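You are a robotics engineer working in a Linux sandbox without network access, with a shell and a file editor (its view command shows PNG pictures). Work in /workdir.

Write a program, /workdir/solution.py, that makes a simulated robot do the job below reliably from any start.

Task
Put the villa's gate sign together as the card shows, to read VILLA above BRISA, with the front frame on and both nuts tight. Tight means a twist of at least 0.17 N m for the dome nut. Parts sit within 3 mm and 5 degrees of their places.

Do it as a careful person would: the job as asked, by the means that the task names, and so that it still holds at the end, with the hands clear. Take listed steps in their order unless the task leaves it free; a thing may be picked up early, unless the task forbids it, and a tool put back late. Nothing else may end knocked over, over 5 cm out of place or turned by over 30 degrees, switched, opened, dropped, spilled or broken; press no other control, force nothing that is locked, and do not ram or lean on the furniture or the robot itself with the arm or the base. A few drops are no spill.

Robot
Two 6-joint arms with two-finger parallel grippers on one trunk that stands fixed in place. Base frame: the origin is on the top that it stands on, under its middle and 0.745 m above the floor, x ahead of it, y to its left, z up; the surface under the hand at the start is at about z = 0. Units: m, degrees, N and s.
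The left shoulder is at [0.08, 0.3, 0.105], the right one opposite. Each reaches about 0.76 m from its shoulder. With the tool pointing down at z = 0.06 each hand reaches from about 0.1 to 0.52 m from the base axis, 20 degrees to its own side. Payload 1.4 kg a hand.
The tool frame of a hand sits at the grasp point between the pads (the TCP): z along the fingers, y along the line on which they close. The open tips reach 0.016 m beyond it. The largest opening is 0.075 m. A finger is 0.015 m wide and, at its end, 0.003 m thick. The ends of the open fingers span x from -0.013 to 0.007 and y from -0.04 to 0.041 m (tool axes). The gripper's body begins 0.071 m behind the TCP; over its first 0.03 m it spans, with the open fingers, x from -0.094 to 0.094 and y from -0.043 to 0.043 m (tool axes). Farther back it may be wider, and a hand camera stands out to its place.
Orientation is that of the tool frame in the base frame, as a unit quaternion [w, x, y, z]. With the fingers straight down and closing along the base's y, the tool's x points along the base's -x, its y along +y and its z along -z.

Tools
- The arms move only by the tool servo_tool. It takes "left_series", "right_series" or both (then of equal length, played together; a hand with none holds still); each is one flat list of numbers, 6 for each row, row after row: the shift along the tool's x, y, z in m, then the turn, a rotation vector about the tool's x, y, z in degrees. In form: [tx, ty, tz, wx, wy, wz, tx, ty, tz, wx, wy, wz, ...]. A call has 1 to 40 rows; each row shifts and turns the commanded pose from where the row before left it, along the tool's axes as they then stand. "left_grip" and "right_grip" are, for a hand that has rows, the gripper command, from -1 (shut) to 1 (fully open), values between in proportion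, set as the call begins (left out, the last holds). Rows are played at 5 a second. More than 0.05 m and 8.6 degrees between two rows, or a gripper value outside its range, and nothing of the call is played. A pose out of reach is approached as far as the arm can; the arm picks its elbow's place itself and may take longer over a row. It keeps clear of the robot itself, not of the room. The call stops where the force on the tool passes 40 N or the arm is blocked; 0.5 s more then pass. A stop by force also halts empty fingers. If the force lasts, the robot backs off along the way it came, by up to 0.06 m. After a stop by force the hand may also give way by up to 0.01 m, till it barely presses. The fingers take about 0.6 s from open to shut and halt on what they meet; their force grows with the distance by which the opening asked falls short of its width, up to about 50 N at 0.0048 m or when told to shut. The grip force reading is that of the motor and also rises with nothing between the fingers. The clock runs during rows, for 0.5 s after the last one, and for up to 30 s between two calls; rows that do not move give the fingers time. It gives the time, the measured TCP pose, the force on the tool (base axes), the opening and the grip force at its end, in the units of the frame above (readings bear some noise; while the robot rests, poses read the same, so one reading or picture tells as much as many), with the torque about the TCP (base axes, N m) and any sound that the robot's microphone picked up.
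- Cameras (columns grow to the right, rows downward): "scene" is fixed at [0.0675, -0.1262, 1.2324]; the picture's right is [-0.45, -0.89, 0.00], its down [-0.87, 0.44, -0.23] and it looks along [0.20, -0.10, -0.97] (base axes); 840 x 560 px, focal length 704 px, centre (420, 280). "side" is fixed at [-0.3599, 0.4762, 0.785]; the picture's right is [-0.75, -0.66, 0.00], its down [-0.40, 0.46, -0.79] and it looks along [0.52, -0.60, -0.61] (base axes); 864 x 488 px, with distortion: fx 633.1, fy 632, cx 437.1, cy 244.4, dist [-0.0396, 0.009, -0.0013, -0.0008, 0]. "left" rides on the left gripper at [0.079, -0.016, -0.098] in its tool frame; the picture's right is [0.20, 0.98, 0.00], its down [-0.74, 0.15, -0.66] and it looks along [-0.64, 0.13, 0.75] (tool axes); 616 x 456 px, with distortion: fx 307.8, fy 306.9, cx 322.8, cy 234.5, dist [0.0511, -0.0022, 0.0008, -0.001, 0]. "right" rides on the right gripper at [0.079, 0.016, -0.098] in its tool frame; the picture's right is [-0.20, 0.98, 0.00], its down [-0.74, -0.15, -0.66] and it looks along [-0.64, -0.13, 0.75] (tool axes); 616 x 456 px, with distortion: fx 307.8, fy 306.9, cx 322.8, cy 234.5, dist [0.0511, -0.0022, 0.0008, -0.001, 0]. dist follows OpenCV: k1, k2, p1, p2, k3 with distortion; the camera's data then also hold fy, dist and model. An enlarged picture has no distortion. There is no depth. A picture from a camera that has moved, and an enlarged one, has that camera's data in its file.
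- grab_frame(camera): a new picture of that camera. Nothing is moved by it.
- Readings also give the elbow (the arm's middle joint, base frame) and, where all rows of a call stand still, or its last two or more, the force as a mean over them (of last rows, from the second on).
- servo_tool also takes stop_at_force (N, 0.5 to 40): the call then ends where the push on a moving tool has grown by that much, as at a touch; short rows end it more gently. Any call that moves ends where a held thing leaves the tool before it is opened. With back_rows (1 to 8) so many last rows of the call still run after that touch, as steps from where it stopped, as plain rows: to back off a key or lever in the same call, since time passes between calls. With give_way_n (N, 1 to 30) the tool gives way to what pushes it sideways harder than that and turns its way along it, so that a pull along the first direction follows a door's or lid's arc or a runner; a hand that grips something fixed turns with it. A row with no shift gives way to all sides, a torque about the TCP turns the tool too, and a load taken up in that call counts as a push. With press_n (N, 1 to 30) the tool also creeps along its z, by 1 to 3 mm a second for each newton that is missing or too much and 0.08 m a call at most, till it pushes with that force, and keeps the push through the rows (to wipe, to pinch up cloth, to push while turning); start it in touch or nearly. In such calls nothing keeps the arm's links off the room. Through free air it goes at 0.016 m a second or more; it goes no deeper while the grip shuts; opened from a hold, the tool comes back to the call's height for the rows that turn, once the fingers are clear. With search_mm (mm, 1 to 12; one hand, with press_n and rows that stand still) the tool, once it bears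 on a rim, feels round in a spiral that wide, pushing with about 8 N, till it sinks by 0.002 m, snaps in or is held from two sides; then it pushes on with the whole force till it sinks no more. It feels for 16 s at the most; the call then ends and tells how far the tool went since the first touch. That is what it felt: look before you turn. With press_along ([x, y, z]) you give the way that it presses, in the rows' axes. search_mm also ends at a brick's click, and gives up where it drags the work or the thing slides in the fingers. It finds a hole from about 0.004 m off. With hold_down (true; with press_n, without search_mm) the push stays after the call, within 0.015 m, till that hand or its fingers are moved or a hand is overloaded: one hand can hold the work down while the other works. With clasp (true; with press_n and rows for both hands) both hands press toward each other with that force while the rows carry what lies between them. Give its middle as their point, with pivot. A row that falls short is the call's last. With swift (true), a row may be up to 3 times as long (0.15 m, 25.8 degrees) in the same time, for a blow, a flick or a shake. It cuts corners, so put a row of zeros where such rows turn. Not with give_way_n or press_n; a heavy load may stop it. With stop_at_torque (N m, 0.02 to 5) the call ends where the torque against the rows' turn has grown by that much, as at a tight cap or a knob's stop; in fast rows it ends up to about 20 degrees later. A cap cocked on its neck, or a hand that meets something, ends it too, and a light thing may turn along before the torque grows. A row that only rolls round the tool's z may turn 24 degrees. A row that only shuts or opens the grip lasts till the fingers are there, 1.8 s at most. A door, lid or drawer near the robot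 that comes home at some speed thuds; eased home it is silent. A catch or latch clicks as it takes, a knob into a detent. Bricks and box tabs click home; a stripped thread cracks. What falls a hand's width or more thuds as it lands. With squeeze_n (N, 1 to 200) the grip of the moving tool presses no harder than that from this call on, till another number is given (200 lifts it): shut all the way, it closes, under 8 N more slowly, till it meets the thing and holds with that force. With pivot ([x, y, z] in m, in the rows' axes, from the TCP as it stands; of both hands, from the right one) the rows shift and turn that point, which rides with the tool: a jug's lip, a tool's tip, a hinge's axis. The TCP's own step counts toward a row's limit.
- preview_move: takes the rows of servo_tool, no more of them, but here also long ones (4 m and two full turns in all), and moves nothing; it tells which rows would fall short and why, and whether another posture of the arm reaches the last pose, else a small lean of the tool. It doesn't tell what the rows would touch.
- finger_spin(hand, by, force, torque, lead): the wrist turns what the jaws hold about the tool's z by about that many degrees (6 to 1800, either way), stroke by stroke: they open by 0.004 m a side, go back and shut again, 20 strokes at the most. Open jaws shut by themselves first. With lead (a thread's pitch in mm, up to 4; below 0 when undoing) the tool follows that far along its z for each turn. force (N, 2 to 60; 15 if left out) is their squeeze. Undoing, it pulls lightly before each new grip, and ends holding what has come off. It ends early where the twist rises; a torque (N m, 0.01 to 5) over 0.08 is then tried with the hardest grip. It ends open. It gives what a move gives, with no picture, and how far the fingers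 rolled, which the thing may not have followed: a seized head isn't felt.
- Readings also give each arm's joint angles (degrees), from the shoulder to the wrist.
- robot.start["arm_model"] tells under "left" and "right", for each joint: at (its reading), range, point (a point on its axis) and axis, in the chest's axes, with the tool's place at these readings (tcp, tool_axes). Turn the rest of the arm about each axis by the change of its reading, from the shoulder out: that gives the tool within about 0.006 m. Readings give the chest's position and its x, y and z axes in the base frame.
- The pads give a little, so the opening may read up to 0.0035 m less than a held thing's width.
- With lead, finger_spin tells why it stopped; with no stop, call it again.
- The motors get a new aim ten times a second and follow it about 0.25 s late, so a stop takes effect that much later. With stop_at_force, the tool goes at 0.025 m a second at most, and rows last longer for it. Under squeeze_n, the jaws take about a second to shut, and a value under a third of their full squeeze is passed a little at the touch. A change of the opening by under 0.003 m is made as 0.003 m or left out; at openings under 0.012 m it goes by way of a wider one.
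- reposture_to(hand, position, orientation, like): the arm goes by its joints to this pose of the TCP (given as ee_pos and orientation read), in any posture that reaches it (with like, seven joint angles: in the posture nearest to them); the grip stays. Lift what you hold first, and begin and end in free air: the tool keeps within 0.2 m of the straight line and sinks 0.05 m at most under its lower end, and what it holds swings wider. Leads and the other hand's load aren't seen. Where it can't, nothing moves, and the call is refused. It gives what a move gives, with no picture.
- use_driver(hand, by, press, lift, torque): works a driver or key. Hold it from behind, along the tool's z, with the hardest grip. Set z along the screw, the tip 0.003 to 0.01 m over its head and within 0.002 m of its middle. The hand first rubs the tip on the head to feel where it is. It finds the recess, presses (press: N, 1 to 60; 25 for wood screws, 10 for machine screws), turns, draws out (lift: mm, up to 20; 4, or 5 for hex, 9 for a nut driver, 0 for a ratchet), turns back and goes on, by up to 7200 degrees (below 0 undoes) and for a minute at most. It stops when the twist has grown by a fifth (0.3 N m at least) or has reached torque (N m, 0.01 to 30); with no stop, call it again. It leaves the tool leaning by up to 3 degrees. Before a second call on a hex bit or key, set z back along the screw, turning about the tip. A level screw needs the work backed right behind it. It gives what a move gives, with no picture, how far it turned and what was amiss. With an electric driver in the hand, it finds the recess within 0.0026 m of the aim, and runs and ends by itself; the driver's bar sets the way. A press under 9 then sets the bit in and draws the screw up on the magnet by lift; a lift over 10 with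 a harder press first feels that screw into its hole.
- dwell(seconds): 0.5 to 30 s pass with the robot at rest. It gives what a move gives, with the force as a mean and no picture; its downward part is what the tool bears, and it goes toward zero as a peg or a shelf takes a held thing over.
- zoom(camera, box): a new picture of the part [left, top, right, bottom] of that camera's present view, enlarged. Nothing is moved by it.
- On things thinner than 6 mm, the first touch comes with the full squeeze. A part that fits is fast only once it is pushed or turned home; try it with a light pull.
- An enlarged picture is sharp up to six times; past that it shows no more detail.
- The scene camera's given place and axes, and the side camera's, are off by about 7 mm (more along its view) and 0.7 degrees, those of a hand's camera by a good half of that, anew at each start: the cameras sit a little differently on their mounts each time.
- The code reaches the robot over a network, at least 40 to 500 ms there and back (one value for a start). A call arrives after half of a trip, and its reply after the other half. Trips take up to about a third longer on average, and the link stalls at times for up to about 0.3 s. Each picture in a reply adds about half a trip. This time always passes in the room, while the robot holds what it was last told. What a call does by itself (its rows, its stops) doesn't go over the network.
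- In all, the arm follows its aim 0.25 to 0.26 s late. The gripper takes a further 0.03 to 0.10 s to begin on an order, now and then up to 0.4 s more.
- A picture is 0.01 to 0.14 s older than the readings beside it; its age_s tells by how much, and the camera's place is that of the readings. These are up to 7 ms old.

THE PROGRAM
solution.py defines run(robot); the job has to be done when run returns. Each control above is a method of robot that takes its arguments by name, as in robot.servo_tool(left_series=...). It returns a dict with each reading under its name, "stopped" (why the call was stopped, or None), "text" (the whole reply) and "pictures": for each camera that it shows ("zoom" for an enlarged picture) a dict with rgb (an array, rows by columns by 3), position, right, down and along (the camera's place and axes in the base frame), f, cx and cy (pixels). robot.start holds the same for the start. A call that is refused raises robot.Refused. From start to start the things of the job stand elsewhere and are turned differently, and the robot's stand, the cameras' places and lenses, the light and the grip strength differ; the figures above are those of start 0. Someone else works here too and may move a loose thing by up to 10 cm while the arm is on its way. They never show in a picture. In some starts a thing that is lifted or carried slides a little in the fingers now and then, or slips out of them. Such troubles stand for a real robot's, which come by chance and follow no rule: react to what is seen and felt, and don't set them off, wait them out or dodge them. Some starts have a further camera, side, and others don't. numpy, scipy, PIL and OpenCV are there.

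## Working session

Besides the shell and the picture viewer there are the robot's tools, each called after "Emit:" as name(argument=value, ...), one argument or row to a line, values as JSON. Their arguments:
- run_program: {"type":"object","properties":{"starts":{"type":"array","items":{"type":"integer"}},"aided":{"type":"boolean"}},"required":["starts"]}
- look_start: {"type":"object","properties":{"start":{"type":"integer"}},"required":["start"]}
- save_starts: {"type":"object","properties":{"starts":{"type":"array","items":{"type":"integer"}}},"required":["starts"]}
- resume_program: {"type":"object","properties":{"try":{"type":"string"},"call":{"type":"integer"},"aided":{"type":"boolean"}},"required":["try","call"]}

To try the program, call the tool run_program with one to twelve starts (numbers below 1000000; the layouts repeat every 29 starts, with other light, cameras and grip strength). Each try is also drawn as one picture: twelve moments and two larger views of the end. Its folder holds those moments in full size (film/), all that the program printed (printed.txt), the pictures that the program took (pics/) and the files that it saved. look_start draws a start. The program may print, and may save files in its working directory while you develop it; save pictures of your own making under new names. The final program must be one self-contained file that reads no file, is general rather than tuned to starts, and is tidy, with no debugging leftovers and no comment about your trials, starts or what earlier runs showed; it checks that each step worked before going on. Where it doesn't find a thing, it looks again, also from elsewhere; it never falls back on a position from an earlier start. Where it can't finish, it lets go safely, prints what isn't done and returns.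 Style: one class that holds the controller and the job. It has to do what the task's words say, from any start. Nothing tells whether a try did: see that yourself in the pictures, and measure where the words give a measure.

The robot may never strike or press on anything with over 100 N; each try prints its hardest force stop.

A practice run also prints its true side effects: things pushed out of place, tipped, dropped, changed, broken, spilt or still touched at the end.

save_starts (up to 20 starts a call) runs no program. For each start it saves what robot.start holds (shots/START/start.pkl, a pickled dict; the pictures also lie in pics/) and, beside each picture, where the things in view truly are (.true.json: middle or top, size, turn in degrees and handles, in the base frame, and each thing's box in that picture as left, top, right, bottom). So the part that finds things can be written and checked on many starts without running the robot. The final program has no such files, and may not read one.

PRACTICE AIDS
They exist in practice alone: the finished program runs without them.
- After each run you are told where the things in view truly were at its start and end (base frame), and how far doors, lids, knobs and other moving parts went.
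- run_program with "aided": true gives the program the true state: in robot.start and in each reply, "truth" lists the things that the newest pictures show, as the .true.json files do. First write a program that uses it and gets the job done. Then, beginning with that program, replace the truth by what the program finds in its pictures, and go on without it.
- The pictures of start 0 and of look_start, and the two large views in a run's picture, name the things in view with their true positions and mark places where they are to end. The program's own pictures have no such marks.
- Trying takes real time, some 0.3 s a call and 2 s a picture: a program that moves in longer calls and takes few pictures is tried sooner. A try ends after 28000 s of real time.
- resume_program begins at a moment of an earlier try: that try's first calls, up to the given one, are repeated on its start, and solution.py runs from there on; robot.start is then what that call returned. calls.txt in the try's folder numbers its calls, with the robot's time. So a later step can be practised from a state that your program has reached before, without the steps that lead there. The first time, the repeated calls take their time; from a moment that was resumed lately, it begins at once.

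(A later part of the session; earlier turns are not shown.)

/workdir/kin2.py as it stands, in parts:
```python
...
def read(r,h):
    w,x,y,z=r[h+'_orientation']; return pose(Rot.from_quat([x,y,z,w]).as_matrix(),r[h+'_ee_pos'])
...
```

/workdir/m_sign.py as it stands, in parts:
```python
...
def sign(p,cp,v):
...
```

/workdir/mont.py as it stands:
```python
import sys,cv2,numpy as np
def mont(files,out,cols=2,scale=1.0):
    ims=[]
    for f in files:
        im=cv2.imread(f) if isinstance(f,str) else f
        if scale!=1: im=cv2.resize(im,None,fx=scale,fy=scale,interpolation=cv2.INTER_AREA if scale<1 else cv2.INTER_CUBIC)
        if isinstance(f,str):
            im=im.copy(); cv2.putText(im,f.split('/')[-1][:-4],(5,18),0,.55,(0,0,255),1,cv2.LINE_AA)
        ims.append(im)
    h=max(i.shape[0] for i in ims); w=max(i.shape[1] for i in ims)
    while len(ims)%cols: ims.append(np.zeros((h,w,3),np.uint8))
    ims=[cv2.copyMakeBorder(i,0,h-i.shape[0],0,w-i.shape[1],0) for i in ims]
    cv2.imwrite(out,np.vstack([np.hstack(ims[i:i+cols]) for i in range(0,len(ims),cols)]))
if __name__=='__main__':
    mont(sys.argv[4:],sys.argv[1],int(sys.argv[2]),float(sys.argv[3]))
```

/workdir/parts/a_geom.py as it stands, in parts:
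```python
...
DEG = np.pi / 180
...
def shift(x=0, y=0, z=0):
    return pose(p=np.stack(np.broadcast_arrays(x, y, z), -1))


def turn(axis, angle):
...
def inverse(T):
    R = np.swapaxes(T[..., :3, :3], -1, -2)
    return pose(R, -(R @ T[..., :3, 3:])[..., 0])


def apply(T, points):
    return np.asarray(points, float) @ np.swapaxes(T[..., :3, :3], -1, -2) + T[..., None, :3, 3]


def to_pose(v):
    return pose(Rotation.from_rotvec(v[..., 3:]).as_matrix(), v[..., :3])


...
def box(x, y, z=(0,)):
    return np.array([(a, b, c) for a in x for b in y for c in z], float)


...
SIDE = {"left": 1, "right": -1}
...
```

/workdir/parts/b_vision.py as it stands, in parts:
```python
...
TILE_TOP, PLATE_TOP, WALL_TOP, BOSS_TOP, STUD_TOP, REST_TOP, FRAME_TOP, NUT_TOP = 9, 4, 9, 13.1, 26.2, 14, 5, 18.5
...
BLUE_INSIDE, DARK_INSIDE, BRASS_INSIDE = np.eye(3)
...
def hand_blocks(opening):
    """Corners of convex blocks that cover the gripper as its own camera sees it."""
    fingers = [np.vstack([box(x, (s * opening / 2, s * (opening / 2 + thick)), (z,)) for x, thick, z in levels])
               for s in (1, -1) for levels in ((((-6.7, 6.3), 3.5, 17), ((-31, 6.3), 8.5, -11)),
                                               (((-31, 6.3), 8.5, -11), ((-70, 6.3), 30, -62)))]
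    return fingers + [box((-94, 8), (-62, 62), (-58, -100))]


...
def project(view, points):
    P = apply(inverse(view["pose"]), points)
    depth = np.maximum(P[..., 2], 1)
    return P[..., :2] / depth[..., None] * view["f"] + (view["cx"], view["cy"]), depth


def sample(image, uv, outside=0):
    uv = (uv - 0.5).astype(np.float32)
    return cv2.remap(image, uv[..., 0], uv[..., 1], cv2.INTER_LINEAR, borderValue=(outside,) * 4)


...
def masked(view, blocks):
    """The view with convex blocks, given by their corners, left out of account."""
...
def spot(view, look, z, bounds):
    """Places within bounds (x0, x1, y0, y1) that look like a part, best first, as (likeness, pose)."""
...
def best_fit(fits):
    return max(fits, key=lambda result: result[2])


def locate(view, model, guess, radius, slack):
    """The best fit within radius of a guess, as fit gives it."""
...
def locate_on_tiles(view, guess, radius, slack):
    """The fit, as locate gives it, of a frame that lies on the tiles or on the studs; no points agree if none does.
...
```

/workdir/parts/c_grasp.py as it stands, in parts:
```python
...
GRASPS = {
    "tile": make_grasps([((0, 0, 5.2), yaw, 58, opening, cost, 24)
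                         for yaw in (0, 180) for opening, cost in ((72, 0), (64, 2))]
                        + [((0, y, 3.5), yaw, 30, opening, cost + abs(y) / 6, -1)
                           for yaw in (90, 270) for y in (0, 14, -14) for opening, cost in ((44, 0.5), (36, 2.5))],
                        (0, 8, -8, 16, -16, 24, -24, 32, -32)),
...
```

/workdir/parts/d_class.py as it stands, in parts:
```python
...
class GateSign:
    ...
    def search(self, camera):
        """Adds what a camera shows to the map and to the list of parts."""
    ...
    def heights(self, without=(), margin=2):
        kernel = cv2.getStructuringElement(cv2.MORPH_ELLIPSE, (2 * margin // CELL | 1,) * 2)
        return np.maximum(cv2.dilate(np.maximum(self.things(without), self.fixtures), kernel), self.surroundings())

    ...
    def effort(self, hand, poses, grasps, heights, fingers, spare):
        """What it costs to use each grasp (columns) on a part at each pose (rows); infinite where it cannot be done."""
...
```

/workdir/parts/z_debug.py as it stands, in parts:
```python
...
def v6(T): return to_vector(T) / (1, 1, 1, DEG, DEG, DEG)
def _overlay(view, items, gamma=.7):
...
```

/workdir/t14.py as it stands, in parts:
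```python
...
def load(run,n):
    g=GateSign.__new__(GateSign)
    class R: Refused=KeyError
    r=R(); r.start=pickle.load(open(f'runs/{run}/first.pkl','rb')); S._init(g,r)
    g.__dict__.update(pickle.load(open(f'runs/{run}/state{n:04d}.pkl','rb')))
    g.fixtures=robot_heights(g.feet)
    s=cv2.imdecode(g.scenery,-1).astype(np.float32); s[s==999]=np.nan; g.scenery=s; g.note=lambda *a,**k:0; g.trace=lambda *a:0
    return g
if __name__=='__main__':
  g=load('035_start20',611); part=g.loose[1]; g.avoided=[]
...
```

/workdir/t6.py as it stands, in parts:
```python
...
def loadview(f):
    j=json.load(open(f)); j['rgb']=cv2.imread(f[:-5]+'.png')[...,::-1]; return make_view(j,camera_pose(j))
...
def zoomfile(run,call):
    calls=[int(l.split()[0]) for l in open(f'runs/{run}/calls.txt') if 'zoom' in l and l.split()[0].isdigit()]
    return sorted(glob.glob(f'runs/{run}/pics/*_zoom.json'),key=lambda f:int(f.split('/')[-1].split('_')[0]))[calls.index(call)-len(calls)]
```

View /workdir/view/a.png

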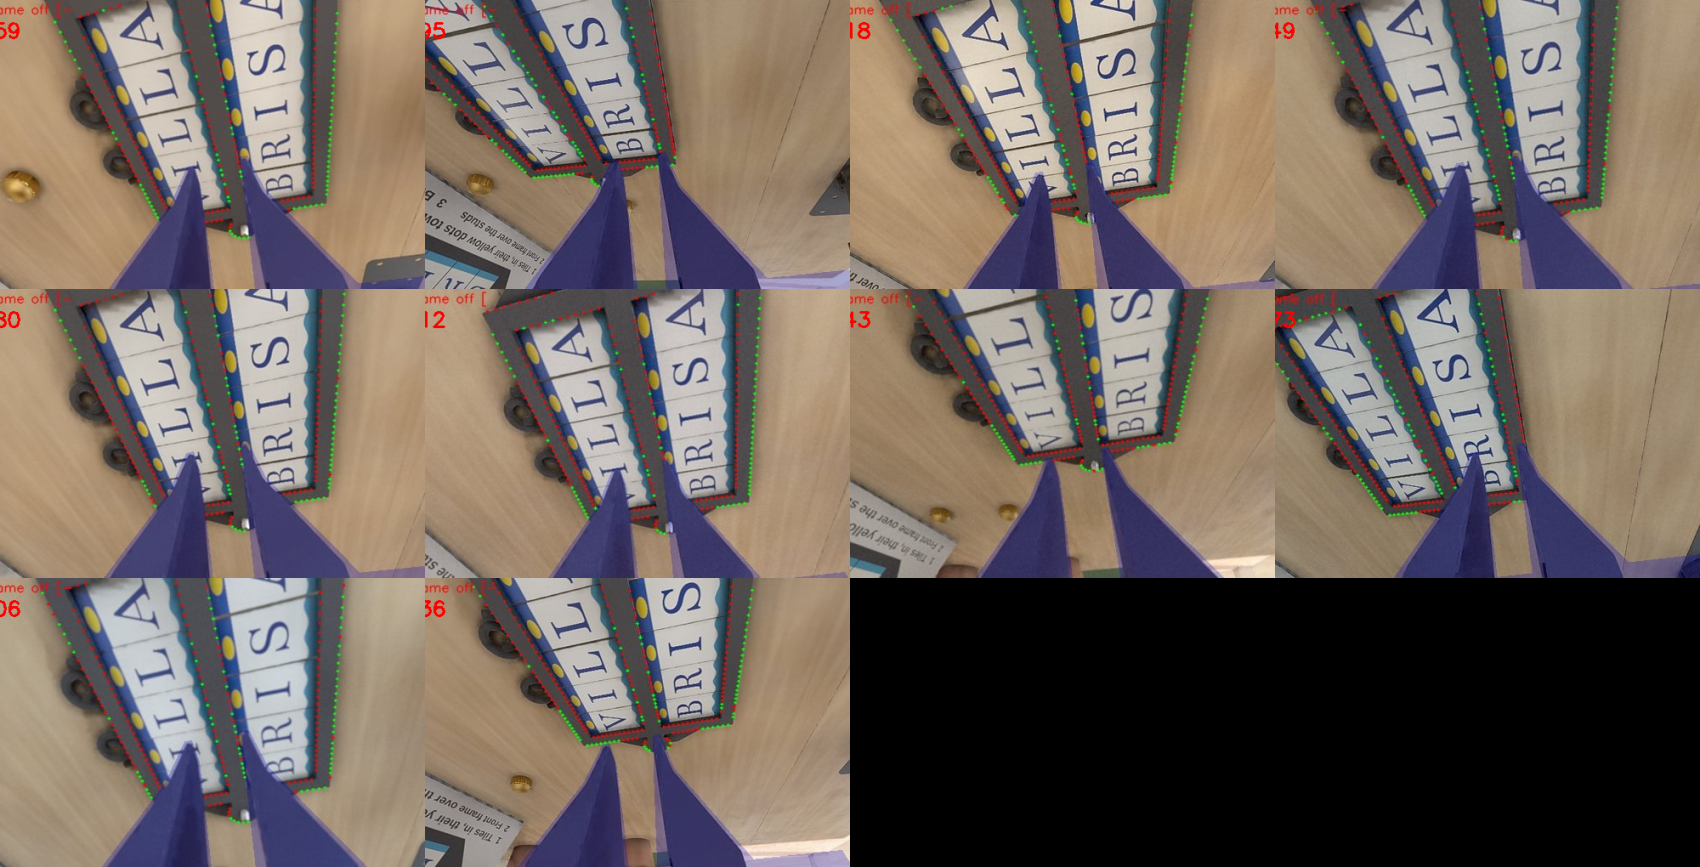

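```bash
cd /workdir; grep "seen tile L\|seen frame\|seen sign" runs/052_start20236/trace.txt | cut -c1-150; ls runs/052_start20236/state*; cat > /tmp/q1.py <<'EOF'
from t14 import *
import sys
for n in (350,387):
    g=load('052_start20236',n); g.sign['pose']=g.sign['mapped']
    part=[p for p in g.loose if p['letter']=='L'][0]; print(v6(part['pose']), [v6(p['pose']) for p in g.loose if p['kind']=='frame'])
    G=GRASPS['tile']
    for cr in (0,1):
        H=g.heights([part],0 if cr else 2); H-=np.minimum(.3*H,4*cr)
        for hand in SIDE:
            print(n,cr,hand); print(np.round(g.effort(hand,part['pose'][None],G,H,'points',4)[0].reshape(-1,9),0)[:4])
EOF
export PYTHONPATH=.:$PYTHONPATH; python3 /tmp/q1.py | head -60; n=$(grep "seen tile L" runs/052_start20236/trace.txt | tail -1 | sed 's/.*\[\([0-9]*\)\] seen.*/\1/'); python3 mont.py view/a.png 3 .8 runs/052_start20236/n0215.jpg runs/052_start20236/n0220.jpg runs/052_start20236/n0223.jpg
```

```text
9 15s [3] seen sign None [307.74 148.41 -12.65   0.44   0.24 -90.22] share 0.96 209 letter 1.00 1.00
10 15s [4] seen frame on rest None [ 510.92 -116.43   -2.69    0.12   -0.04  -80.11] share 0.63 196 letter 1.00 1.00
16 15s [10] seen tile L [457.3  164.68 -16.68  -0.26   0.01 -56.11] share 0.97 95 letter 0.94 0.24
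87 133s [37] seen tile L [478.81 -21.13   0.79   2.09  -1.1  -93.51] share 0.97 35 letter 0.64 0.06
383 650s [213] seen sign None [307.9  148.36 -13.49   0.04   0.18 -90.3 ] share 0.91 395 letter 1.00 1.00
384 650s [214] seen frame on rest None [ 510.56 -122.98    3.1    -1.49   -1.21  -80.25] share 0.63 196 letter 1.00 1.00
385 650s [215] seen tile L [478.69 -20.17  -3.27   0.2    0.28 -94.34] share 0.89 51 letter 0.74 0.12
runs/052_start20236/state0087.pkl
runs/052_start20236/state0109.pkl
runs/052_start20236/state0134.pkl
runs/052_start20236/state0156.pkl
runs/052_start20236/state0180.pkl
runs/052_start20236/state0200.pkl
runs/052_start20236/state0228.pkl
runs/052_start20236/state0245.pkl
runs/052_start20236/state0269.pkl
runs/052_start20236/state0291.pkl
runs/052_start20236/state0308.pkl
runs/052_start20236/state0330.pkl
runs/052_start20236/state0350.pkl
runs/052_start20236/state0387.pkl
runs/052_start20236/state0411.pkl
runs/052_start20236/state0435.pkl
runs/052_start20236/state0464.pkl
runs/052_start20236/state0610.pkl
[479.81 -21.1    0.    -0.    -0.   -93.51] [array([ 505.71, -109.93,   14.  ,    0.  ,    0.  ,  -80.11])]
350 0 left
[[inf inf inf inf inf inf inf inf inf]
 [inf inf inf inf inf inf inf inf inf]
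 [inf inf inf inf inf inf inf inf inf]
 [inf inf inf inf inf inf inf inf inf]]
350 0 right
[[inf inf inf inf inf inf inf inf inf]
 [inf inf inf inf inf inf inf inf inf]
 [inf inf inf inf inf inf inf inf inf]
 [inf inf inf inf inf inf inf inf inf]]
350 1 left
[[inf inf inf inf inf inf inf inf inf]
 [inf inf inf inf inf inf inf inf inf]
 [inf inf inf inf inf inf inf inf inf]
 [inf inf inf inf inf inf inf inf inf]]
350 1 right
[[inf inf inf inf inf inf inf inf inf]
 [inf inf inf inf inf inf inf inf inf]
 [inf inf inf inf inf inf inf inf inf]
 [inf inf inf inf inf inf inf inf inf]]
[477.76 -19.18   0.    -0.    -0.   -94.34] [array([ 507.15, -118.65,   14.  ,    0.  ,    0.  ,  -80.25])]
387 0 left
[[inf inf inf inf inf inf inf  1. inf]
 [inf inf inf inf inf inf inf  1. inf]
 [inf inf inf inf inf inf inf inf  3.]
 [inf inf inf inf inf inf inf inf  3.]]
387 0 right
[[inf inf inf inf inf inf inf inf inf]
 [inf inf inf inf inf inf inf inf inf]
 [inf inf inf inf inf inf inf inf inf]
 [inf inf inf inf inf inf inf inf inf]]
387 1 left
[[inf inf inf inf inf inf inf  1. inf]
 [inf inf inf inf inf inf inf  1. inf]
 [inf inf inf inf inf inf inf inf  3.]
 [inf inf inf inf inf inf inf inf  3.]]
387 1 right
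[[inf inf inf inf inf inf inf inf inf]
 [inf inf inf inf inf inf inf inf inf]
 [inf inf inf inf inf inf inf inf inf]
 [inf inf inf inf inf inf inf inf inf]]
```

View /workdir/view/a.png

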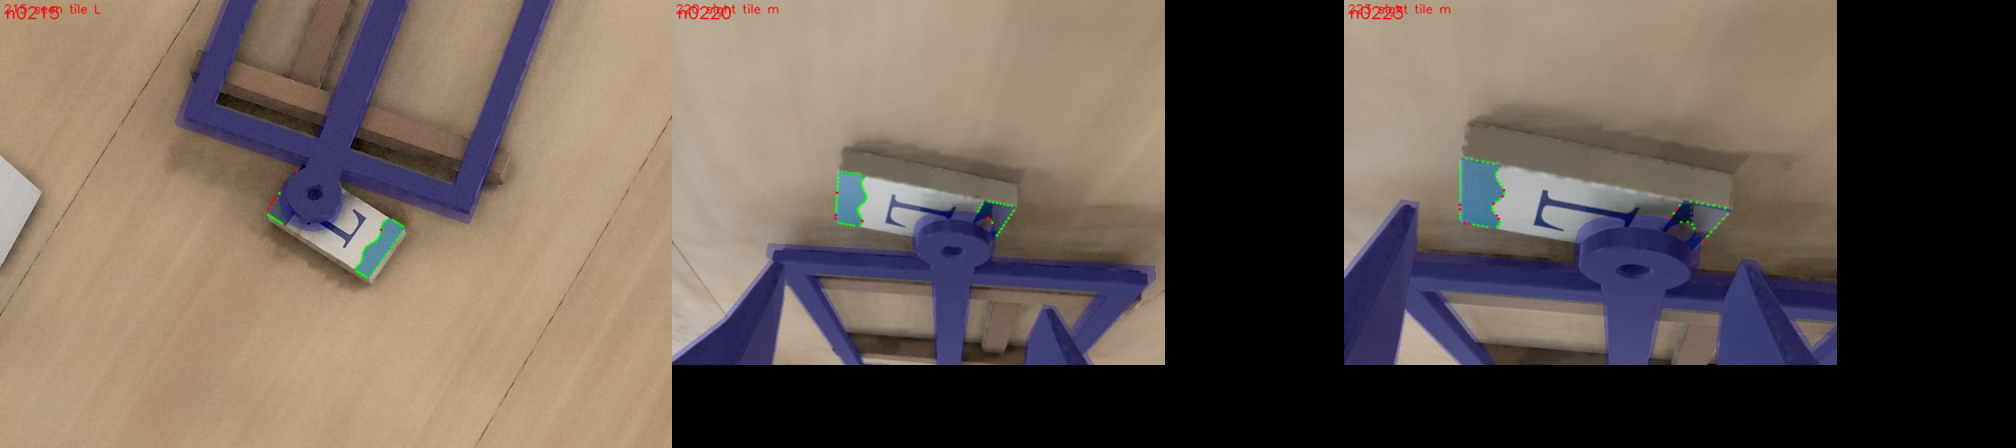

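```bash
cd /workdir; python3 mont.py view/a.png 2 1 runs/052_start20236/n0004.jpg runs/052_start20236/n0214.jpg; grep -h "seen frame on rest" runs/052_*/trace.txt runs/048_*/trace.txt runs/046_*/trace.txt | awk '{print $(NF-4), $(NF-3)}' | tr '\n' ';'
```

```text
0.75 233;0.43 135;0.57 177;0.60 188;0.67 210;0.66 207;0.68 212;0.60 186;0.75 233;0.74 231;0.60 186;0.66 207;0.58 181;0.63 196;0.63 196;0.69 214;0.70 217;0.75 235;0.74 231;0.77 239;0.61 189;0.57 178;0.63 197;0.62 195;0.62 193;0.75 233;0.44 137;0.60 186;0.60 186;0.59 185;0.59 185;0.60 188;0.60 186;0.57 179;0.62 192;0.61 190;0.68 212;0.61 189;0.63 196;0.63 197;0.67 208;0.68 213;0.55 173;0.40 125;
```

View /workdir/view/a.png

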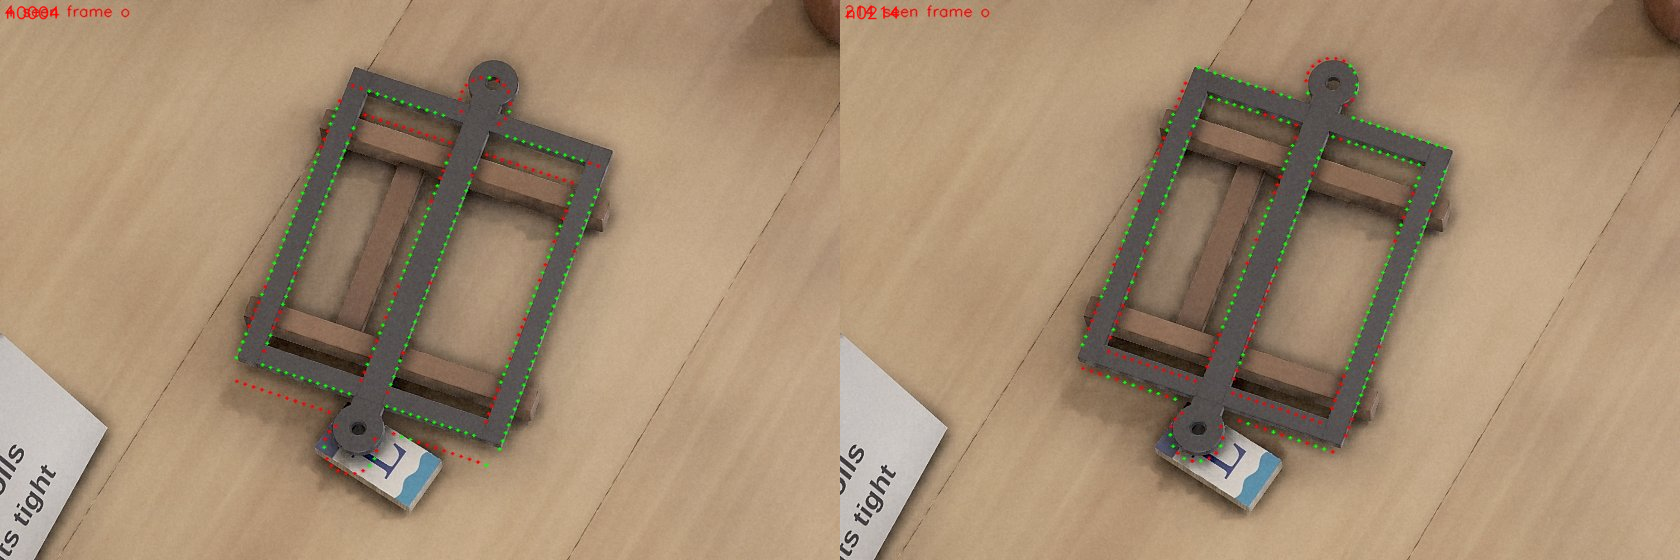

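```bash
cd /workdir; cat t6.py | head -30; cat > /tmp/k1.py <<'EOF'
from t14 import *
import re,os,sys,warnings
def locate_face(view, guess, radius, slack, lifts=False, show=None):
    image = np.log(view["image"] + 12)
    bars = box(np.linspace(-70, 70, 29), (-65.3, 0, 65.3), (FRAME_TOP,))
    uv = project(view, apply(guess @ shift(y=np.arange(-12, 13, 2)), bars))[0]
    trials = []
    for tones, hidden in zip(sample(image, uv), sample(view["hidden"], uv, 1)):
        if np.sum(hidden == 0) > 15:
            grey = np.median(tones[hidden == 0], 0)
            trials.append((np.minimum(np.linalg.norm(tones[hidden == 0] - grey, axis=1), 0.6).mean() + 0.25 * grey.max(), grey))
    if not trials: return guess,0,0
    grey = min(trials, key=lambda t: t[0])[1]
    unlike = 100 * np.tanh(2 * np.linalg.norm(image - grey, axis=-1))
    view = {**view, "cues": np.float32(unlike[..., None] * DARK_INSIDE)}
    starts = [guess] + [guess @ shift(z=STUD_TOP - BOSS_TOP) @ turn(0, roll * DEG) for roll in (10, -10) if lifts]
    r = best_fit(locate(view, frame_face_edges, start, radius, slack) for start in starts)
    if show is not None:
        view['image']=np.dstack([unlike*2]*3); show.append(S._overlay(view,[(frame_face_edges,r[0])]))
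    return r
if __name__=='__main__':
  show=[]
  for d in sorted(glob.glob('runs/052_*')+glob.glob('runs/04[68]_*')):
    run=d[5:]; L=open(d+'/trace.txt').read().splitlines()
    l=[l for l in L if 'seen frame on rest' in l][0]; n=int(l.split()[0])
    v=loadview(zoomfile(run,n)); old=np.array(re.findall(r'-?\d+\.?\d*',l.split('None')[1].split(']')[0]),float)
    sp=spot(v,'frame on rest',REST_TOP,np.repeat(old[:2],2)+(-30,30,-30,30))[0][1]
    T,s,c=locate_face(v,sp,12,(6,6,15,.5,.5,6),show=show)
    T2,s2,c2=locate(v,frame_edges,T,2,(1,1,2,.5,.5,1))
    print(run,l.split('share')[1][:9],f'| {s:.2f} {c}',np.round(v6(inverse(T)@to_pose(old*(1,1,1,DEG,DEG,DEG))),1), 'guess',np.round(v6(inverse(T)@sp)[[0,1,5]],1),f'plain {s2:.2f}')
  from mont import mont
  mont([im[40:520,170:670] for im in show[:18]],'view/a.png',6,.62)
EOF
export PYTHONPATH=.:$PYTHONPATH; python3 /tmp/k1.py
```

```text
import json,glob,numpy as np,cv2
import solution as S
from solution import *
np.set_printoptions(precision=2,suppress=True,linewidth=200)
def loadview(f):
    j=json.load(open(f)); j['rgb']=cv2.imread(f[:-5]+'.png')[...,::-1]; return make_view(j,camera_pose(j))
if __name__=='__main__':
  sign0=flat(320,-250,-90*DEG)
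  V=[]
  for f in sorted(glob.glob('runs/008_start0/pics/*_zoom.json')):
    j=json.load(open(f))
    if 'position' not in j or j['position'][2]>.5 or j['f']>330: continue
    v=loadview(f); tool=None
    if np.hypot(*(v['pose'][:2,3]-sign0[:2,3]))>200: continue
    T,sh,n=locate(v,sign_edges,sign0,25,(25,25,25,5,5,5))
    if n>70: V.append((f,v,T,n))
  print(len(V))
  V=V[::2]
  for t,w in ((2.5,7),(3,7.4),(3.5,7.8),(4,8.2),(4.5,8.7),(5,9)):
    S.PLATE_TOP=t; S.WALL_TOP=w; E=[]; Z=[]
    for f,v,T,n in V:
        T,sh,n=fit([v],sign_edges,T,(5,5,5,3,3,3),[1,.6,.6])
        pts,nn,tg,good=find_edges(v,T,sign_edges,.6); uv,d=project(v,apply(T,pts)); e=((tg-uv)*nn).sum(1)*d/v['f']; E+=list(np.abs(e[good]))
        for slot in ((1,0),(1,4)):
            U,sh,n=locate(v,tile_edges,T@GateSign.slot_pose(slot),3,(3,3,3,.5,.5,2))
            if sh>.8 and n>70: Z.append((inverse(T)@U)[:3,3]-GateSign.slot_pose(slot)[:3,3])
    print(t,np.median(E),np.mean(np.minimum(E,.4)),len(Z),np.mean(Z,0),np.std(Z,0))
def zoomfile(run,call):
    calls=[int(l.split()[0]) for l in open(f'runs/{run}/calls.txt') if 'zoom' in l and l.split()[0].isdigit()]
    return sorted(glob.glob(f'runs/{run}/pics/*_zoom.json'),key=lambda f:int(f.split('/')[-1].split('_')[0]))[calls.index(call)-len(calls)]
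046_start1031  0.60 188 | 0.71 220 [-1.1 -1.1  2.9 -0.1 -0.1 -0.1] guess [ 1.   0.8 -0.8] plain 0.58
046_start2032  0.62 192 | 0.71 222 [ 1.4  1.4 -2.4  0.4  0.2  0.1] guess [-4.8  0.3  0.8] plain 0.58
046_start3036  0.68 212 | 0.77 240 [ 1.2  1.1 -2.5  0.5 -0.1  0.2] guess [-1.1 -0.5  2.3] plain 0.64
046_start4040  0.61 189 | 0.75 233 [-0.7 -1.6  4.  -0.3 -0.1 -0.1] guess [-2.5 -3.6  0.9] plain 0.60
046_start5055  0.63 196 | 0.75 233 [-0.3 -1.2  4.2 -1.1 -0.1 -0.1] guess [ 1.8 -3.1  1.1] plain 0.57
046_start6072  0.67 208 | 0.85 266 [ 0.6  0.7 -1.9  0.5 -0.7 -0.1] guess [-7.4 -3.1 -1.7] plain 0.67
046_start7074  0.55 173 | 0.80 249 [ 0.3  0.9 -0.5 -0.8 -0.1 -0.1] guess [-9.3 -5.9 -1.4] plain 0.49
046_start8075  0.40 125 | 0.79 245 [-8.8  1.7 -4.   0.3 -0.5  0.2] guess [-11.2   0.    0.2] plain 0.54
048_start11603  0.69 214 | 0.79 245 [ 1.   1.2 -2.7  0.  -0.2  0. ] guess [-5.9 -3.7 -1.4] plain 0.67
048_start11633  0.75 235 | 0.83 259 [-0.3 -0.3  4.3 -0.2  1.   0. ] guess [-2.1  1.7 -1. ] plain 0.74
048_start11663  0.61 189 | 0.65 203 [ 1.6  1.4 -2.4  0.   0.1  0. ] guess [-5.4 -3.8  1. ] plain 0.54
048_start11693  0.63 197 | 0.74 231 [-0.4 -0.4  2.5 -1.  -0.1 -0. ] guess [-2.4  1.5 -1. ] plain 0.57
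048_start11723  0.62 193 | 0.75 233 [-0.3 -0.6  1.4 -0.1 -0.1 -0.1] guess [-6.5 -6.3 -0. ] plain 0.59
048_start11759  0.75 233 | 0.83 259 [-1.2  0.2  6.1  0.   1.4  0. ] guess [-7.3 -1.1 -0.9] plain 0.76
048_start11795  0.44 137 | 0.69 215 [-6.3 -4.7 12.4 -1.5 -0.8 -0.3] guess [-8.  -2.5 -2.4] plain 0.50
048_start11831  0.60 186 | 0.73 228 [-0.  -2.9  7.5 -0.5  0.1  0.1] guess [ 1.4 -0.5  1. ] plain 0.60
052_start11759  0.75 233 | 0.81 254 [-0.9  0.1  5.3  0.1  1.3 -0. ] guess [-7.1 -1.2 -0.8] plain 0.75
052_start11795  0.43 135 | 0.71 222 [-5.6 -4.1 10.9 -1.3 -0.8 -0.2] guess [-7.3 -1.8 -2.4] plain 0.50
052_start20018  0.57 177 | 0.75 233 [ 0.3  0.3  0.1 -0.2 -0.2 -0. ] guess [-3.1 -5.   0.8] plain 0.56
052_start20049  0.67 210 | 0.72 225 [-0.4 -2.2  4.7 -0.2 -0.2 -0.1] guess [-2.6 -0.5  0.4] plain 0.67
052_start20080  0.60 186 | 0.73 228 [-0.3 -0.9  2.1 -0.1 -0.2 -0.1] guess [ 1.6  1.1 -1.5] plain 0.62
052_start20112  0.75 233 | 0.81 253 [-0.  -0.3  3.  -0.7 -0.   0.2] guess [-2.3  1.2  1.2] plain 0.69
052_start20143  0.60 186 | 0.85 264 [-1.2  0.1  4.5 -0.  -0.6 -0.1] guess [-3.4  2.  -1.4] plain 0.61
052_start20173  0.66 207 | 0.91 283 [ 0.   0.1  5.3 -0.2  0.5 -0.1] guess [-1.7  2.3 -0.4] plain 0.68
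052_start20206  0.58 181 | 0.80 251 [-0.7  0.   1.4 -0.1 -0.6 -0.2] guess [-7.  -1.1 -2.1] plain 0.65
052_start20236  0.63 196 | 0.84 262 [-9.7  1.  -1.5  0.1 -0.3 -0. ] guess [-16.7  -3.9   0.1] plain 0.64
```

View /workdir/view/a.png

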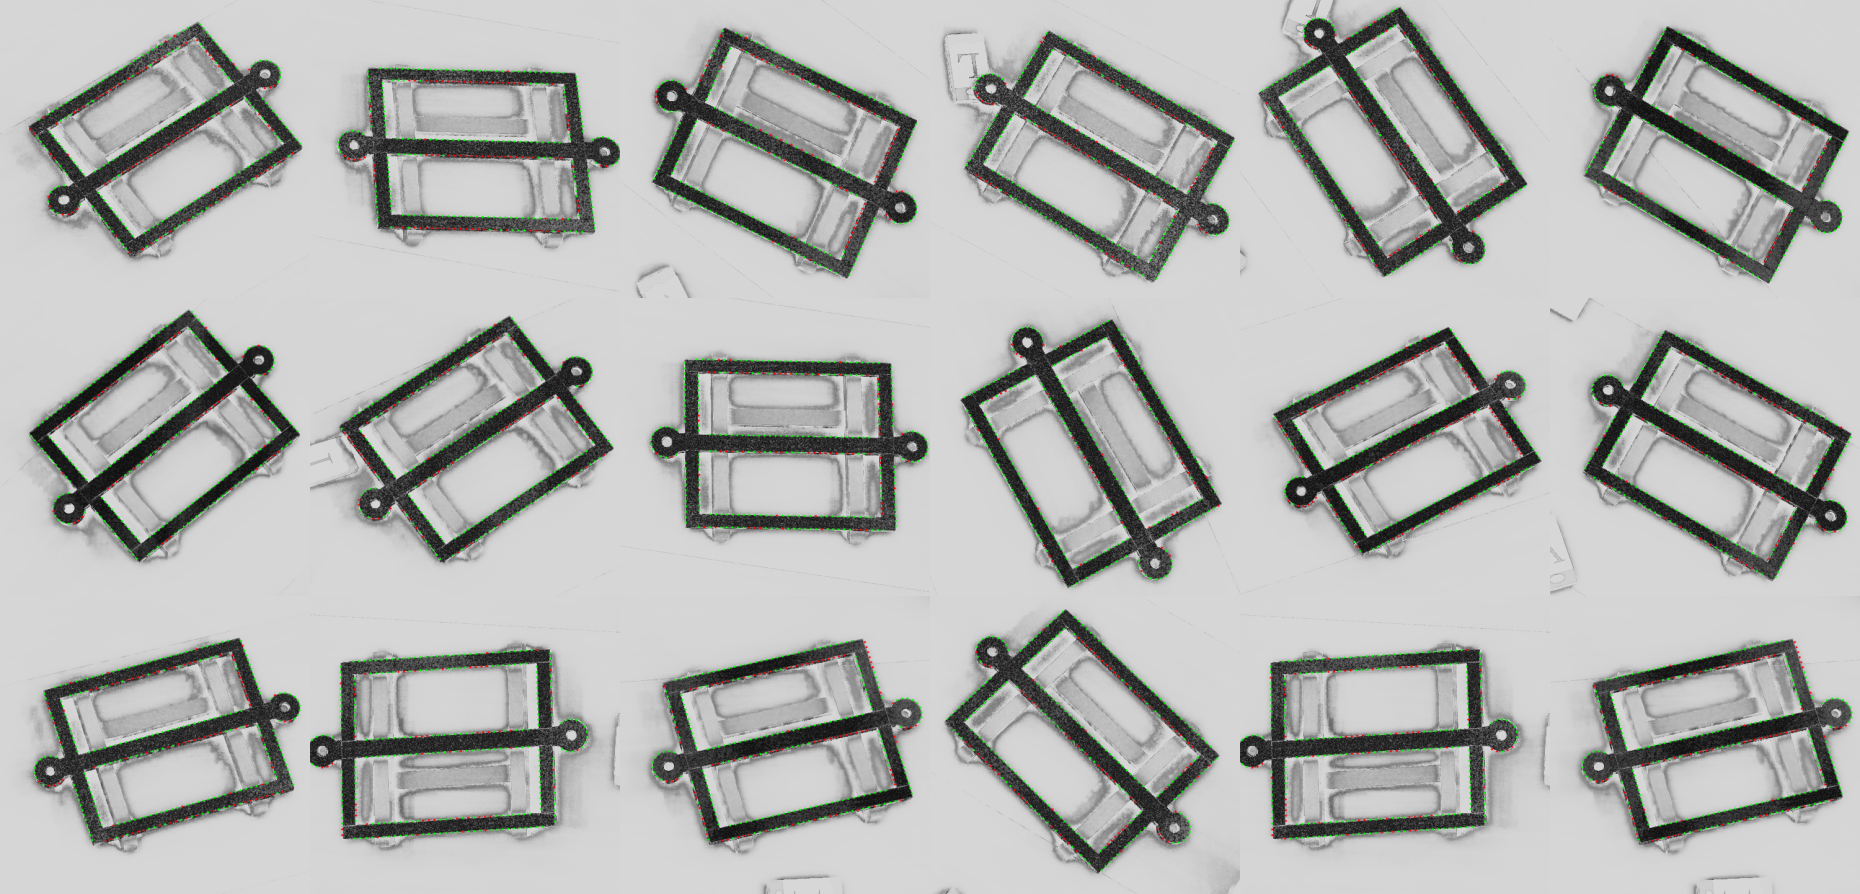

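```bash
cd /workdir; cat > /tmp/k2.py <<'EOF'
import sys; sys.path.insert(0,'/tmp')
from k1 import *
mode=sys.argv[1]
def signfit(g,v):
    T,sh,c=best_fit([locate(v,g.sign_model,g.sign['mapped']@shift(x,y,z),25,(30,30,20,5,5,5)) for x,y,z in ((0,0,0),(0,0,15),(0,0,-15),(20,0,0),(-20,0,0),(0,20,0),(0,-20,0))])
    return locate(v,g.sign_model,T,4,(4,4,4,1,1,1))[0]
if mode=='studs':
  run='050_start11795'
  L=open(f'runs/{run}/trace.txt').read().splitlines()
  calls={int(re.search(r'\[(\d+)\]',l)[1]):int(l.split()[0]) for l in L if re.match(r'\d+ \d+s \[\d+\]',l)}
  g=load(run,335); g.framed=True
  for n in (212,250,342,402,228,247,338,399,316,408,329,390):
    v=loadview(zoomfile(run,calls[n]+30)); T=g.sign['mapped']
    if v['pose'][2,3]<500:
        tool=v['pose']@inverse(g.mount['left']); v=masked(v,[apply(tool,b) for b in hand_blocks(27)]); T=signfit(g,v)
    P=T@shift(z=BOSS_TOP)
    a=locate_face(v,P,12,(6,6,8,6,6,6),True); b=locate_on_tiles(v,P,12,(6,6,8,6,6,6))
    print(n,np.round(v6(inverse(P)@a[0]),1),f'{a[1]:.2f}',a[2],'|',np.round(v6(inverse(P)@b[0]),1),f'{b[1]:.2f}')
if mode=='seated':
  for d in sorted(glob.glob('runs/04[268]_*')):
    run=d[5:]; L=open(d+'/trace.txt').read().splitlines(); hand=None; last=None
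    for i,l in enumerate(L):
        if '== ' in l: hand='left' if ' left ' in l else 'right'; st=int(l.split()[0])
        if re.search(r'tile \(\d, \d\) off',l) and '[' in l.split()[2]: last=(int(l.split()[0]),hand)
        if 'frame off' in l:
            res=[]
            for n,h,fr,op in ((int(l.split()[0]),hand,True,24),(*last,False,64)):
                g=load(run,st); v=loadview(zoomfile(run,n)); g.framed=fr
                tool=v['pose']@inverse(g.mount[h]); v=masked(v,[apply(tool,b) for b in hand_blocks(op)])
                P=signfit(g,v)@shift(z=BOSS_TOP)
                F,s2,c2=locate_face(v,P,12,(6,6,8,6,6,6),True)
                res.append(f"{np.round(v6(inverse(P)@F),1)} {s2:.2f} {c2}")
            print(run[4:],' | '.join(res),flush=True)
if mode=='hand':
  for d in sorted(glob.glob('runs/052_*')+glob.glob('runs/046_*')):
    run=d[5:]; L=open(d+'/trace.txt').read().splitlines(); on=False
    for l in L:
        if '== ' in l: on='== frame' in l; hand='left' if ' left ' in l else 'right'; st=int(l.split()[0]); k=0; T=None
        if on and 'sight frame' in l and k<2:
            k+=1; g=load(run,st); v=loadview(zoomfile(run,int(l.split()[0])))
            tool=v['pose']@inverse(g.mount[hand]); v=masked(v,[apply(tool,b) for b in hand_blocks(30)])
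            G=[p for p in g.loose if p['kind']=='frame'][0]['pose'] if T is None else T
            a=locate(v,frame_edges,G,25,(25,25,20,5,5,5)); b=locate_face(v,G,25,(25,25,20,5,5,5)); T=b[0]
            print(run[4:],k,l.split()[-2:],f'plain {a[1]:.2f} keyed {b[1]:.2f} {b[2]}',np.round(v6(inverse(b[0])@a[0]),1),flush=True)
EOF
export PYTHONPATH=.:$PYTHONPATH; for m in studs seated hand; do (timeout 500 python3 /tmp/k2.py $m > /tmp/k_$m.txt 2>&1 &) ; done; sleep 90; cat /tmp/k_studs.txt /tmp/k_seated.txt /tmp/k_hand.txt | cut -c1-150
```

```text
212 [ 0.1  0.2 -0.7  0.   0.6 -0.3] 0.88 275 | [ 0.   0.2 -0.5 -0.   0.6 -0.3] 0.88
250 [ 3.6  0.6 12.2 -0.2  0.8  0.2] 0.79 245 | [ 3.6  0.7 12.  -0.1  0.8  0.2] 0.78
342 [-0.2  3.6  5.3 -1.7 -3.1  1.6] 0.79 247 | [-0.2  3.6  5.4 -1.7 -3.1  1.6] 0.78
402 [-1.2 -4.9 13.3 12.1  1.8 -0.1] 0.93 291 | [-1.3 -5.1 13.9 11.8  1.9 -0.1] 0.94
228 [ 0.   0.5  0.3  0.1  0.4 -0.2] 0.91 192 | [ 0.   0.4  0.3  0.1  0.6 -0.1] 0.91
247 [ 4.8  0.4 12.9  0.2  0.7  0.1] 0.72 144 | [ 4.7  0.4 12.9  0.2  0.7  0.1] 0.71
338 [ 0.8  3.3  6.6 -1.7 -3.   1.7] 0.77 163 | [ 0.8  3.3  6.7 -1.7 -3.   1.6] 0.75
399 [-1.4 -4.8 12.6 12.1 -0.2 -0.3] 0.87 188 | [-1.5 -4.7 12.5 11.9 -0.3 -0.2] 0.85
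316 [ 3.3  0.6 11.1  1.6 -0.7  0.1] 0.62 114 | [ 3.4  0.6 11.1  1.8 -0.7  0.1] 0.64
408 [-1.5 -4.7 12.2 11.8 -0.  -0.4] 0.78 155 | [-1.4 -4.7 12.2 11.8 -0.1 -0.4] 0.77
329 [15.1  9.9  7.6 -2.1 -3.7  0.3] 0.74 139 | [-4.3  9.6  6.5 -1.7 -3.5  0.3] 0.59
390 [-0.2  3.4  6.6 -2.2 -3.9  1.7] 0.83 160 | [-0.2  3.4  6.6 -2.1 -3.9  1.6] 0.80
start24 [ 0.2 -0.3  0.1  0.2  0.2 -0.2] 0.94 196 | [-3.5  1.8 -3.2 -0.9  0.4  0.2] 0.44 104
start25 [ 0.1  0.4  0.3 -0.1 -0.2 -0.1] 0.90 215 | [-0.1  2.  -2.5 -1.9 -0.1  0. ] 0.44 90
start26 [-1.   0.3 -0.5  0.1 -0.6 -0. ] 0.89 190 | [ -3.1   4.  -11.5  -2.5   0.6  -0.1] 0.42 88
start29 [ 0.3  0.5 -0.  -0.  -0.1  0. ] 0.94 207 | [-4.8  3.4 -6.2 -1.5 -0.9  0.1] 0.39 58
start30 [-0.5 -0.  -0.3 -0.1 -0.3 -0.2] 0.92 187 | [ 8.4 -3.7 -5.4 -0.9 -1.2  0.3] 0.38 96
start38 [ 1.2 -0.2  0.3 -0.2 -0.1 -0. ] 0.94 205 | [-2.6 -3.5 -4.3  0.2 -1.3 -0.1] 0.38 73
start42 [-0.5  0.3 -0.3  0.2  0.1 -0.2] 0.94 193 | [ 1.4  1.6  2.  -0.9 -0.1  0.2] 0.36 53
start48 [ 0.6 -0.3  0.   0.2  0.2 -0.1] 0.93 201 | [ 4.8 -3.8 -2.6  6.2  4.7  3.8] 0.40 71
start1031 [ 0.6  0.3  0.1  0.2  0.  -0. ] 0.96 209 | [-10.2   4.2  -8.7  -1.2  -0.4   0. ] 0.40 104
start2032 [ 0.4 -0.2 -0.   0.1 -0.  -0.2] 0.91 184 | [ 5.7  2.1 -3.6 -1.1 -0.  -0.1] 0.42 113
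start3036 [ 0.6 -0.2 -0.1  0.3  0.2 -0.2] 0.93 195 | [-3.8  1.9 -1.5 -0.9 -2.6 -0.5] 0.37 85
start4040 [ 0.5 -0.2 -0.1  0.  -0.   0.1] 0.92 185 | [-2.1 -3.2 -5.4  0.2  0.6  0.4] 0.41 72
start5055 [ 0.6 -0.1  0.  -0.1 -0.   0. ] 0.93 218 | [-1.5 -3.4 -5.7  1.1  1.   0.3] 0.44 82
start6072 [-0.3 -0.1 -0.1  0.  -0.2 -0.1] 0.93 199 | [ 3.9  1.5 -2.5 -1.8 -0.6  0.4] 0.28 41
start7074 [ 0.7 -0.7  0.3  0.1 -0.1  0. ] 0.93 212 | [-5.4  1.8 -2.2  0.  -2.2  0.2] 0.44 118
start8075 [-0.3  0.8  0.2 -0.3 -0.5 -0.2] 0.92 196 | [ 9.4 -1.2  7.3  6.7  0.4  0.2] 0.39 58
start11603 [ 0.6  0.2 -0.   0.1 -0.  -0. ] 0.93 198 | [ 2.8  3.4 -5.2 -0.2  0.1  0. ] 0.49 74
start11633 [-0.5 -0.2 -0.1  0.  -0.3 -0.1] 0.95 196 | [-3.6 -3.3 -6.3 -0.4 -0.9 -0.2] 0.39 62
start11663 [-0.4  0.   0.   0.2 -0.4 -0. ] 0.94 197 | [-0.1  2.  -4.1 -0.1  0.7  0.2] 0.39 111
start11693 [ 1.1  0.4 -0.4 -0.4 -0.   0.1] 0.84 193 | [-3.4  1.4 -3.3 -0.7 -0.7  0.1] 0.41 118
start11723 [ 0.6 -0.   0.2 -0.  -0.1 -0.3] 0.92 199 | [ 4.9 -3.3 -4.6 -0.2 -0.3 -0.1] 0.38 96
start11795 [-0.6  0.  -0.2 -0.1 -0.3 -0.4] 0.93 200 | [-2.7  0.3  3.9 -0.5  0.5  0.2] 0.36 52
start11831 [-0.9  0.4 -0.2 -0.  -0.3  0.1] 0.94 187 | [-4.   1.8 -1.5 -1.7 -1.1 -0.1] 0.38 103
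start1031 1 ['0.68', '154'] plain 0.68 keyed 0.79 179 [-0.3  0.2  0.7 -0.3 -0.1 -0.1]
start1031 2 ['0.66', '142'] plain 0.67 keyed 0.82 173 [-0.6 -0.1  0.7  0.2 -0.1 -0. ]
start1031 1 ['0.77', '176'] plain 0.65 keyed 0.90 204 [-2.9 -0.2 -0.5 -0.5 -1.   0.4]
start1031 2 ['0.80', '174'] plain 0.80 keyed 0.81 174 [-0.   0.   0.2  0.2 -0.3 -0.2]
start1031 1 ['0.81', '185'] plain 0.82 keyed 0.87 200 [ 0.1  0.   0.6 -0.1 -0.1 -0.1]
start1031 2 ['0.82', '181'] plain 0.82 keyed 0.84 183 [-0.   0.1  0.1 -0.5  0.2 -0.2]
start2032 1 ['0.73', '161'] plain 0.72 keyed 0.82 182 [-0.3  0.  -0.1 -0.4 -0.5  0.2]
start2032 2 ['0.75', '159'] plain 0.75 keyed 0.81 170 [-0.1  0.1  0.1 -0.3 -0.3  0.1]
start3036 1 ['0.71', '168'] plain 0.52 keyed 0.49 120 [ 0.3 -0.   0.8  0.2  1.1 -0.6]
start3036 2 ['0.76', '164'] plain 0.58 keyed 0.54 118 [ 0.2  0.4  0.4 -0.7  0.1 -0.1]
start3036 1 ['0.84', '184'] plain 0.83 keyed 0.93 203 [ 0.  -0.1  0.3 -0.2  0.  -0.1]
start3036 2 ['0.89', '188'] plain 0.86 keyed 0.81 172 [-0.2  0.2  0.4 -0.6  0.3 -0.2]
start4040 1 ['0.75', '150'] plain 0.76 keyed 0.79 158 [ 0.1  0.1  0.6 -0.3  0.3  0. ]
start4040 2 ['0.85', '167'] plain 0.85 keyed 0.80 158 [ 0.   0.1  0.5 -0.1  0.1 -0. ]
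start5055 1 ['0.69', '151'] plain 0.68 keyed 0.80 175 [ 0.7  0.   0.4 -0.1  0.5  0. ]
start5055 2 ['0.79', '170'] plain 0.80 keyed 0.80 172 [ 0.3 -0.2  0.4  0.2  0.2  0.1]
start6072 1 ['0.67', '159'] plain 0.62 keyed 0.74 156 [ 3.2  0.1  0.6  0.1 -0.2  0. ]
start6072 2 ['0.74', '161'] plain 0.74 keyed 0.80 173 [-0.  -0.   0.2 -0.  -0.2  0.1]
start7074 1 ['0.64', '147'] plain 0.64 keyed 0.74 156 [14.2  0.2  0.2 -0.5  0.  -0.1]
start7074 2 ['0.67', '145'] plain 0.67 keyed 0.74 162 [-0.3  0.   0.1 -0.4 -0.4  0.1]
start8075 1 ['0.65', '146'] plain 0.64 keyed 0.84 175 [14.6  0.2  0.8 -0.5  0.6  0.1]
start8075 2 ['0.69', '152'] plain 0.80 keyed 0.80 164 [ 0.2  0.1  0.5 -0.2  0.3  0. ]
start11759 1 ['0.72', '158'] plain 0.71 keyed 0.80 174 [ 0.3 -0.   0.8  0.   0.2 -0.1]
start11759 2 ['0.84', '173'] plain 0.83 keyed 0.84 171 [ 0.1 -0.   0.4  0.  -0.1 -0. ]
start11795 1 ['0.74', '159'] plain 0.72 keyed 0.75 161 [-0.6  0.1 -0.1  0.3 -0.5 -0.1]
start11795 2 ['0.75', '155'] plain 0.75 keyed 0.81 166 [0.  0.2 0.2 0.1 0.2 0.1]
start20018 1 ['0.71', '162'] plain 0.71 keyed 0.83 191 [ 0.3 -0.1  0.6  0.4  0.1 -0. ]
start20018 2 ['0.76', '166'] plain 0.75 keyed 0.82 178 [ 0.1  0.1  0.4  0.  -0.  -0. ]
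start20049 1 ['0.77', '154'] plain 0.75 keyed 0.79 158 [ 0.1 -0.   0.6  0.   0.2  0. ]
start20049 2 ['0.82', '163'] plain 0.83 keyed 0.81 160 [-0.1  0.2  0.6 -0.4  0.1  0. ]
start20080 1 ['0.77', '161'] plain 0.77 keyed 0.77 159 [ 0.2  0.1  0.6 -0.3 -0.1 -0.1]
start20080 2 ['0.82', '164'] plain 0.82 keyed 0.86 173 [ 0.1  0.1  0.5 -0.2  0.1  0. ]
start20112 1 ['0.66', '156'] plain 0.68 keyed 0.72 145 [-10.2   0.1   0.3  -0.2  -0.1  -0.1]
start20112 2 ['0.67', '157'] plain 0.66 keyed 0.70 135 [-10.1   0.3   0.4  -0.4   0.   -0.2]
start20143 1 ['0.80', '178'] plain 0.48 keyed 0.47 114 [ 1.3 -0.6  0.3  0.3 -0.4  1.4]
start20143 2 ['0.79', '173'] plain 0.71 keyed 0.59 140 [10.6 -0.   0.6  0.  -0.  -0. ]
start20173 1 ['0.70', '171'] plain 0.70 keyed 0.83 205 [0.  0.  0.5 0.  0.2 0. ]
start20173 2 ['0.74', '159'] plain 0.75 keyed 0.78 168 [-0.1  0.1  0.4 -0.1  0.1  0. ]
start20206 1 ['0.76', '153'] plain 0.77 keyed 0.79 159 [ 0.8 -0.   0.9 -0.2  0.1 -0. ]
start20206 2 ['0.80', '155'] plain 0.82 keyed 0.79 152 [ 0.  -0.   0.7 -0.1  0.1 -0. ]
start20236 1 ['0.72', '165'] plain 0.59 keyed 0.29 59 [-21.7  13.7  21.8   5.8  -1.2   0.1]
start20236 2 ['0.71', '157'] plain 0.70 keyed 0.85 187 [ 0.1 -0.1  0.3  0.2  0.1  0. ]
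```

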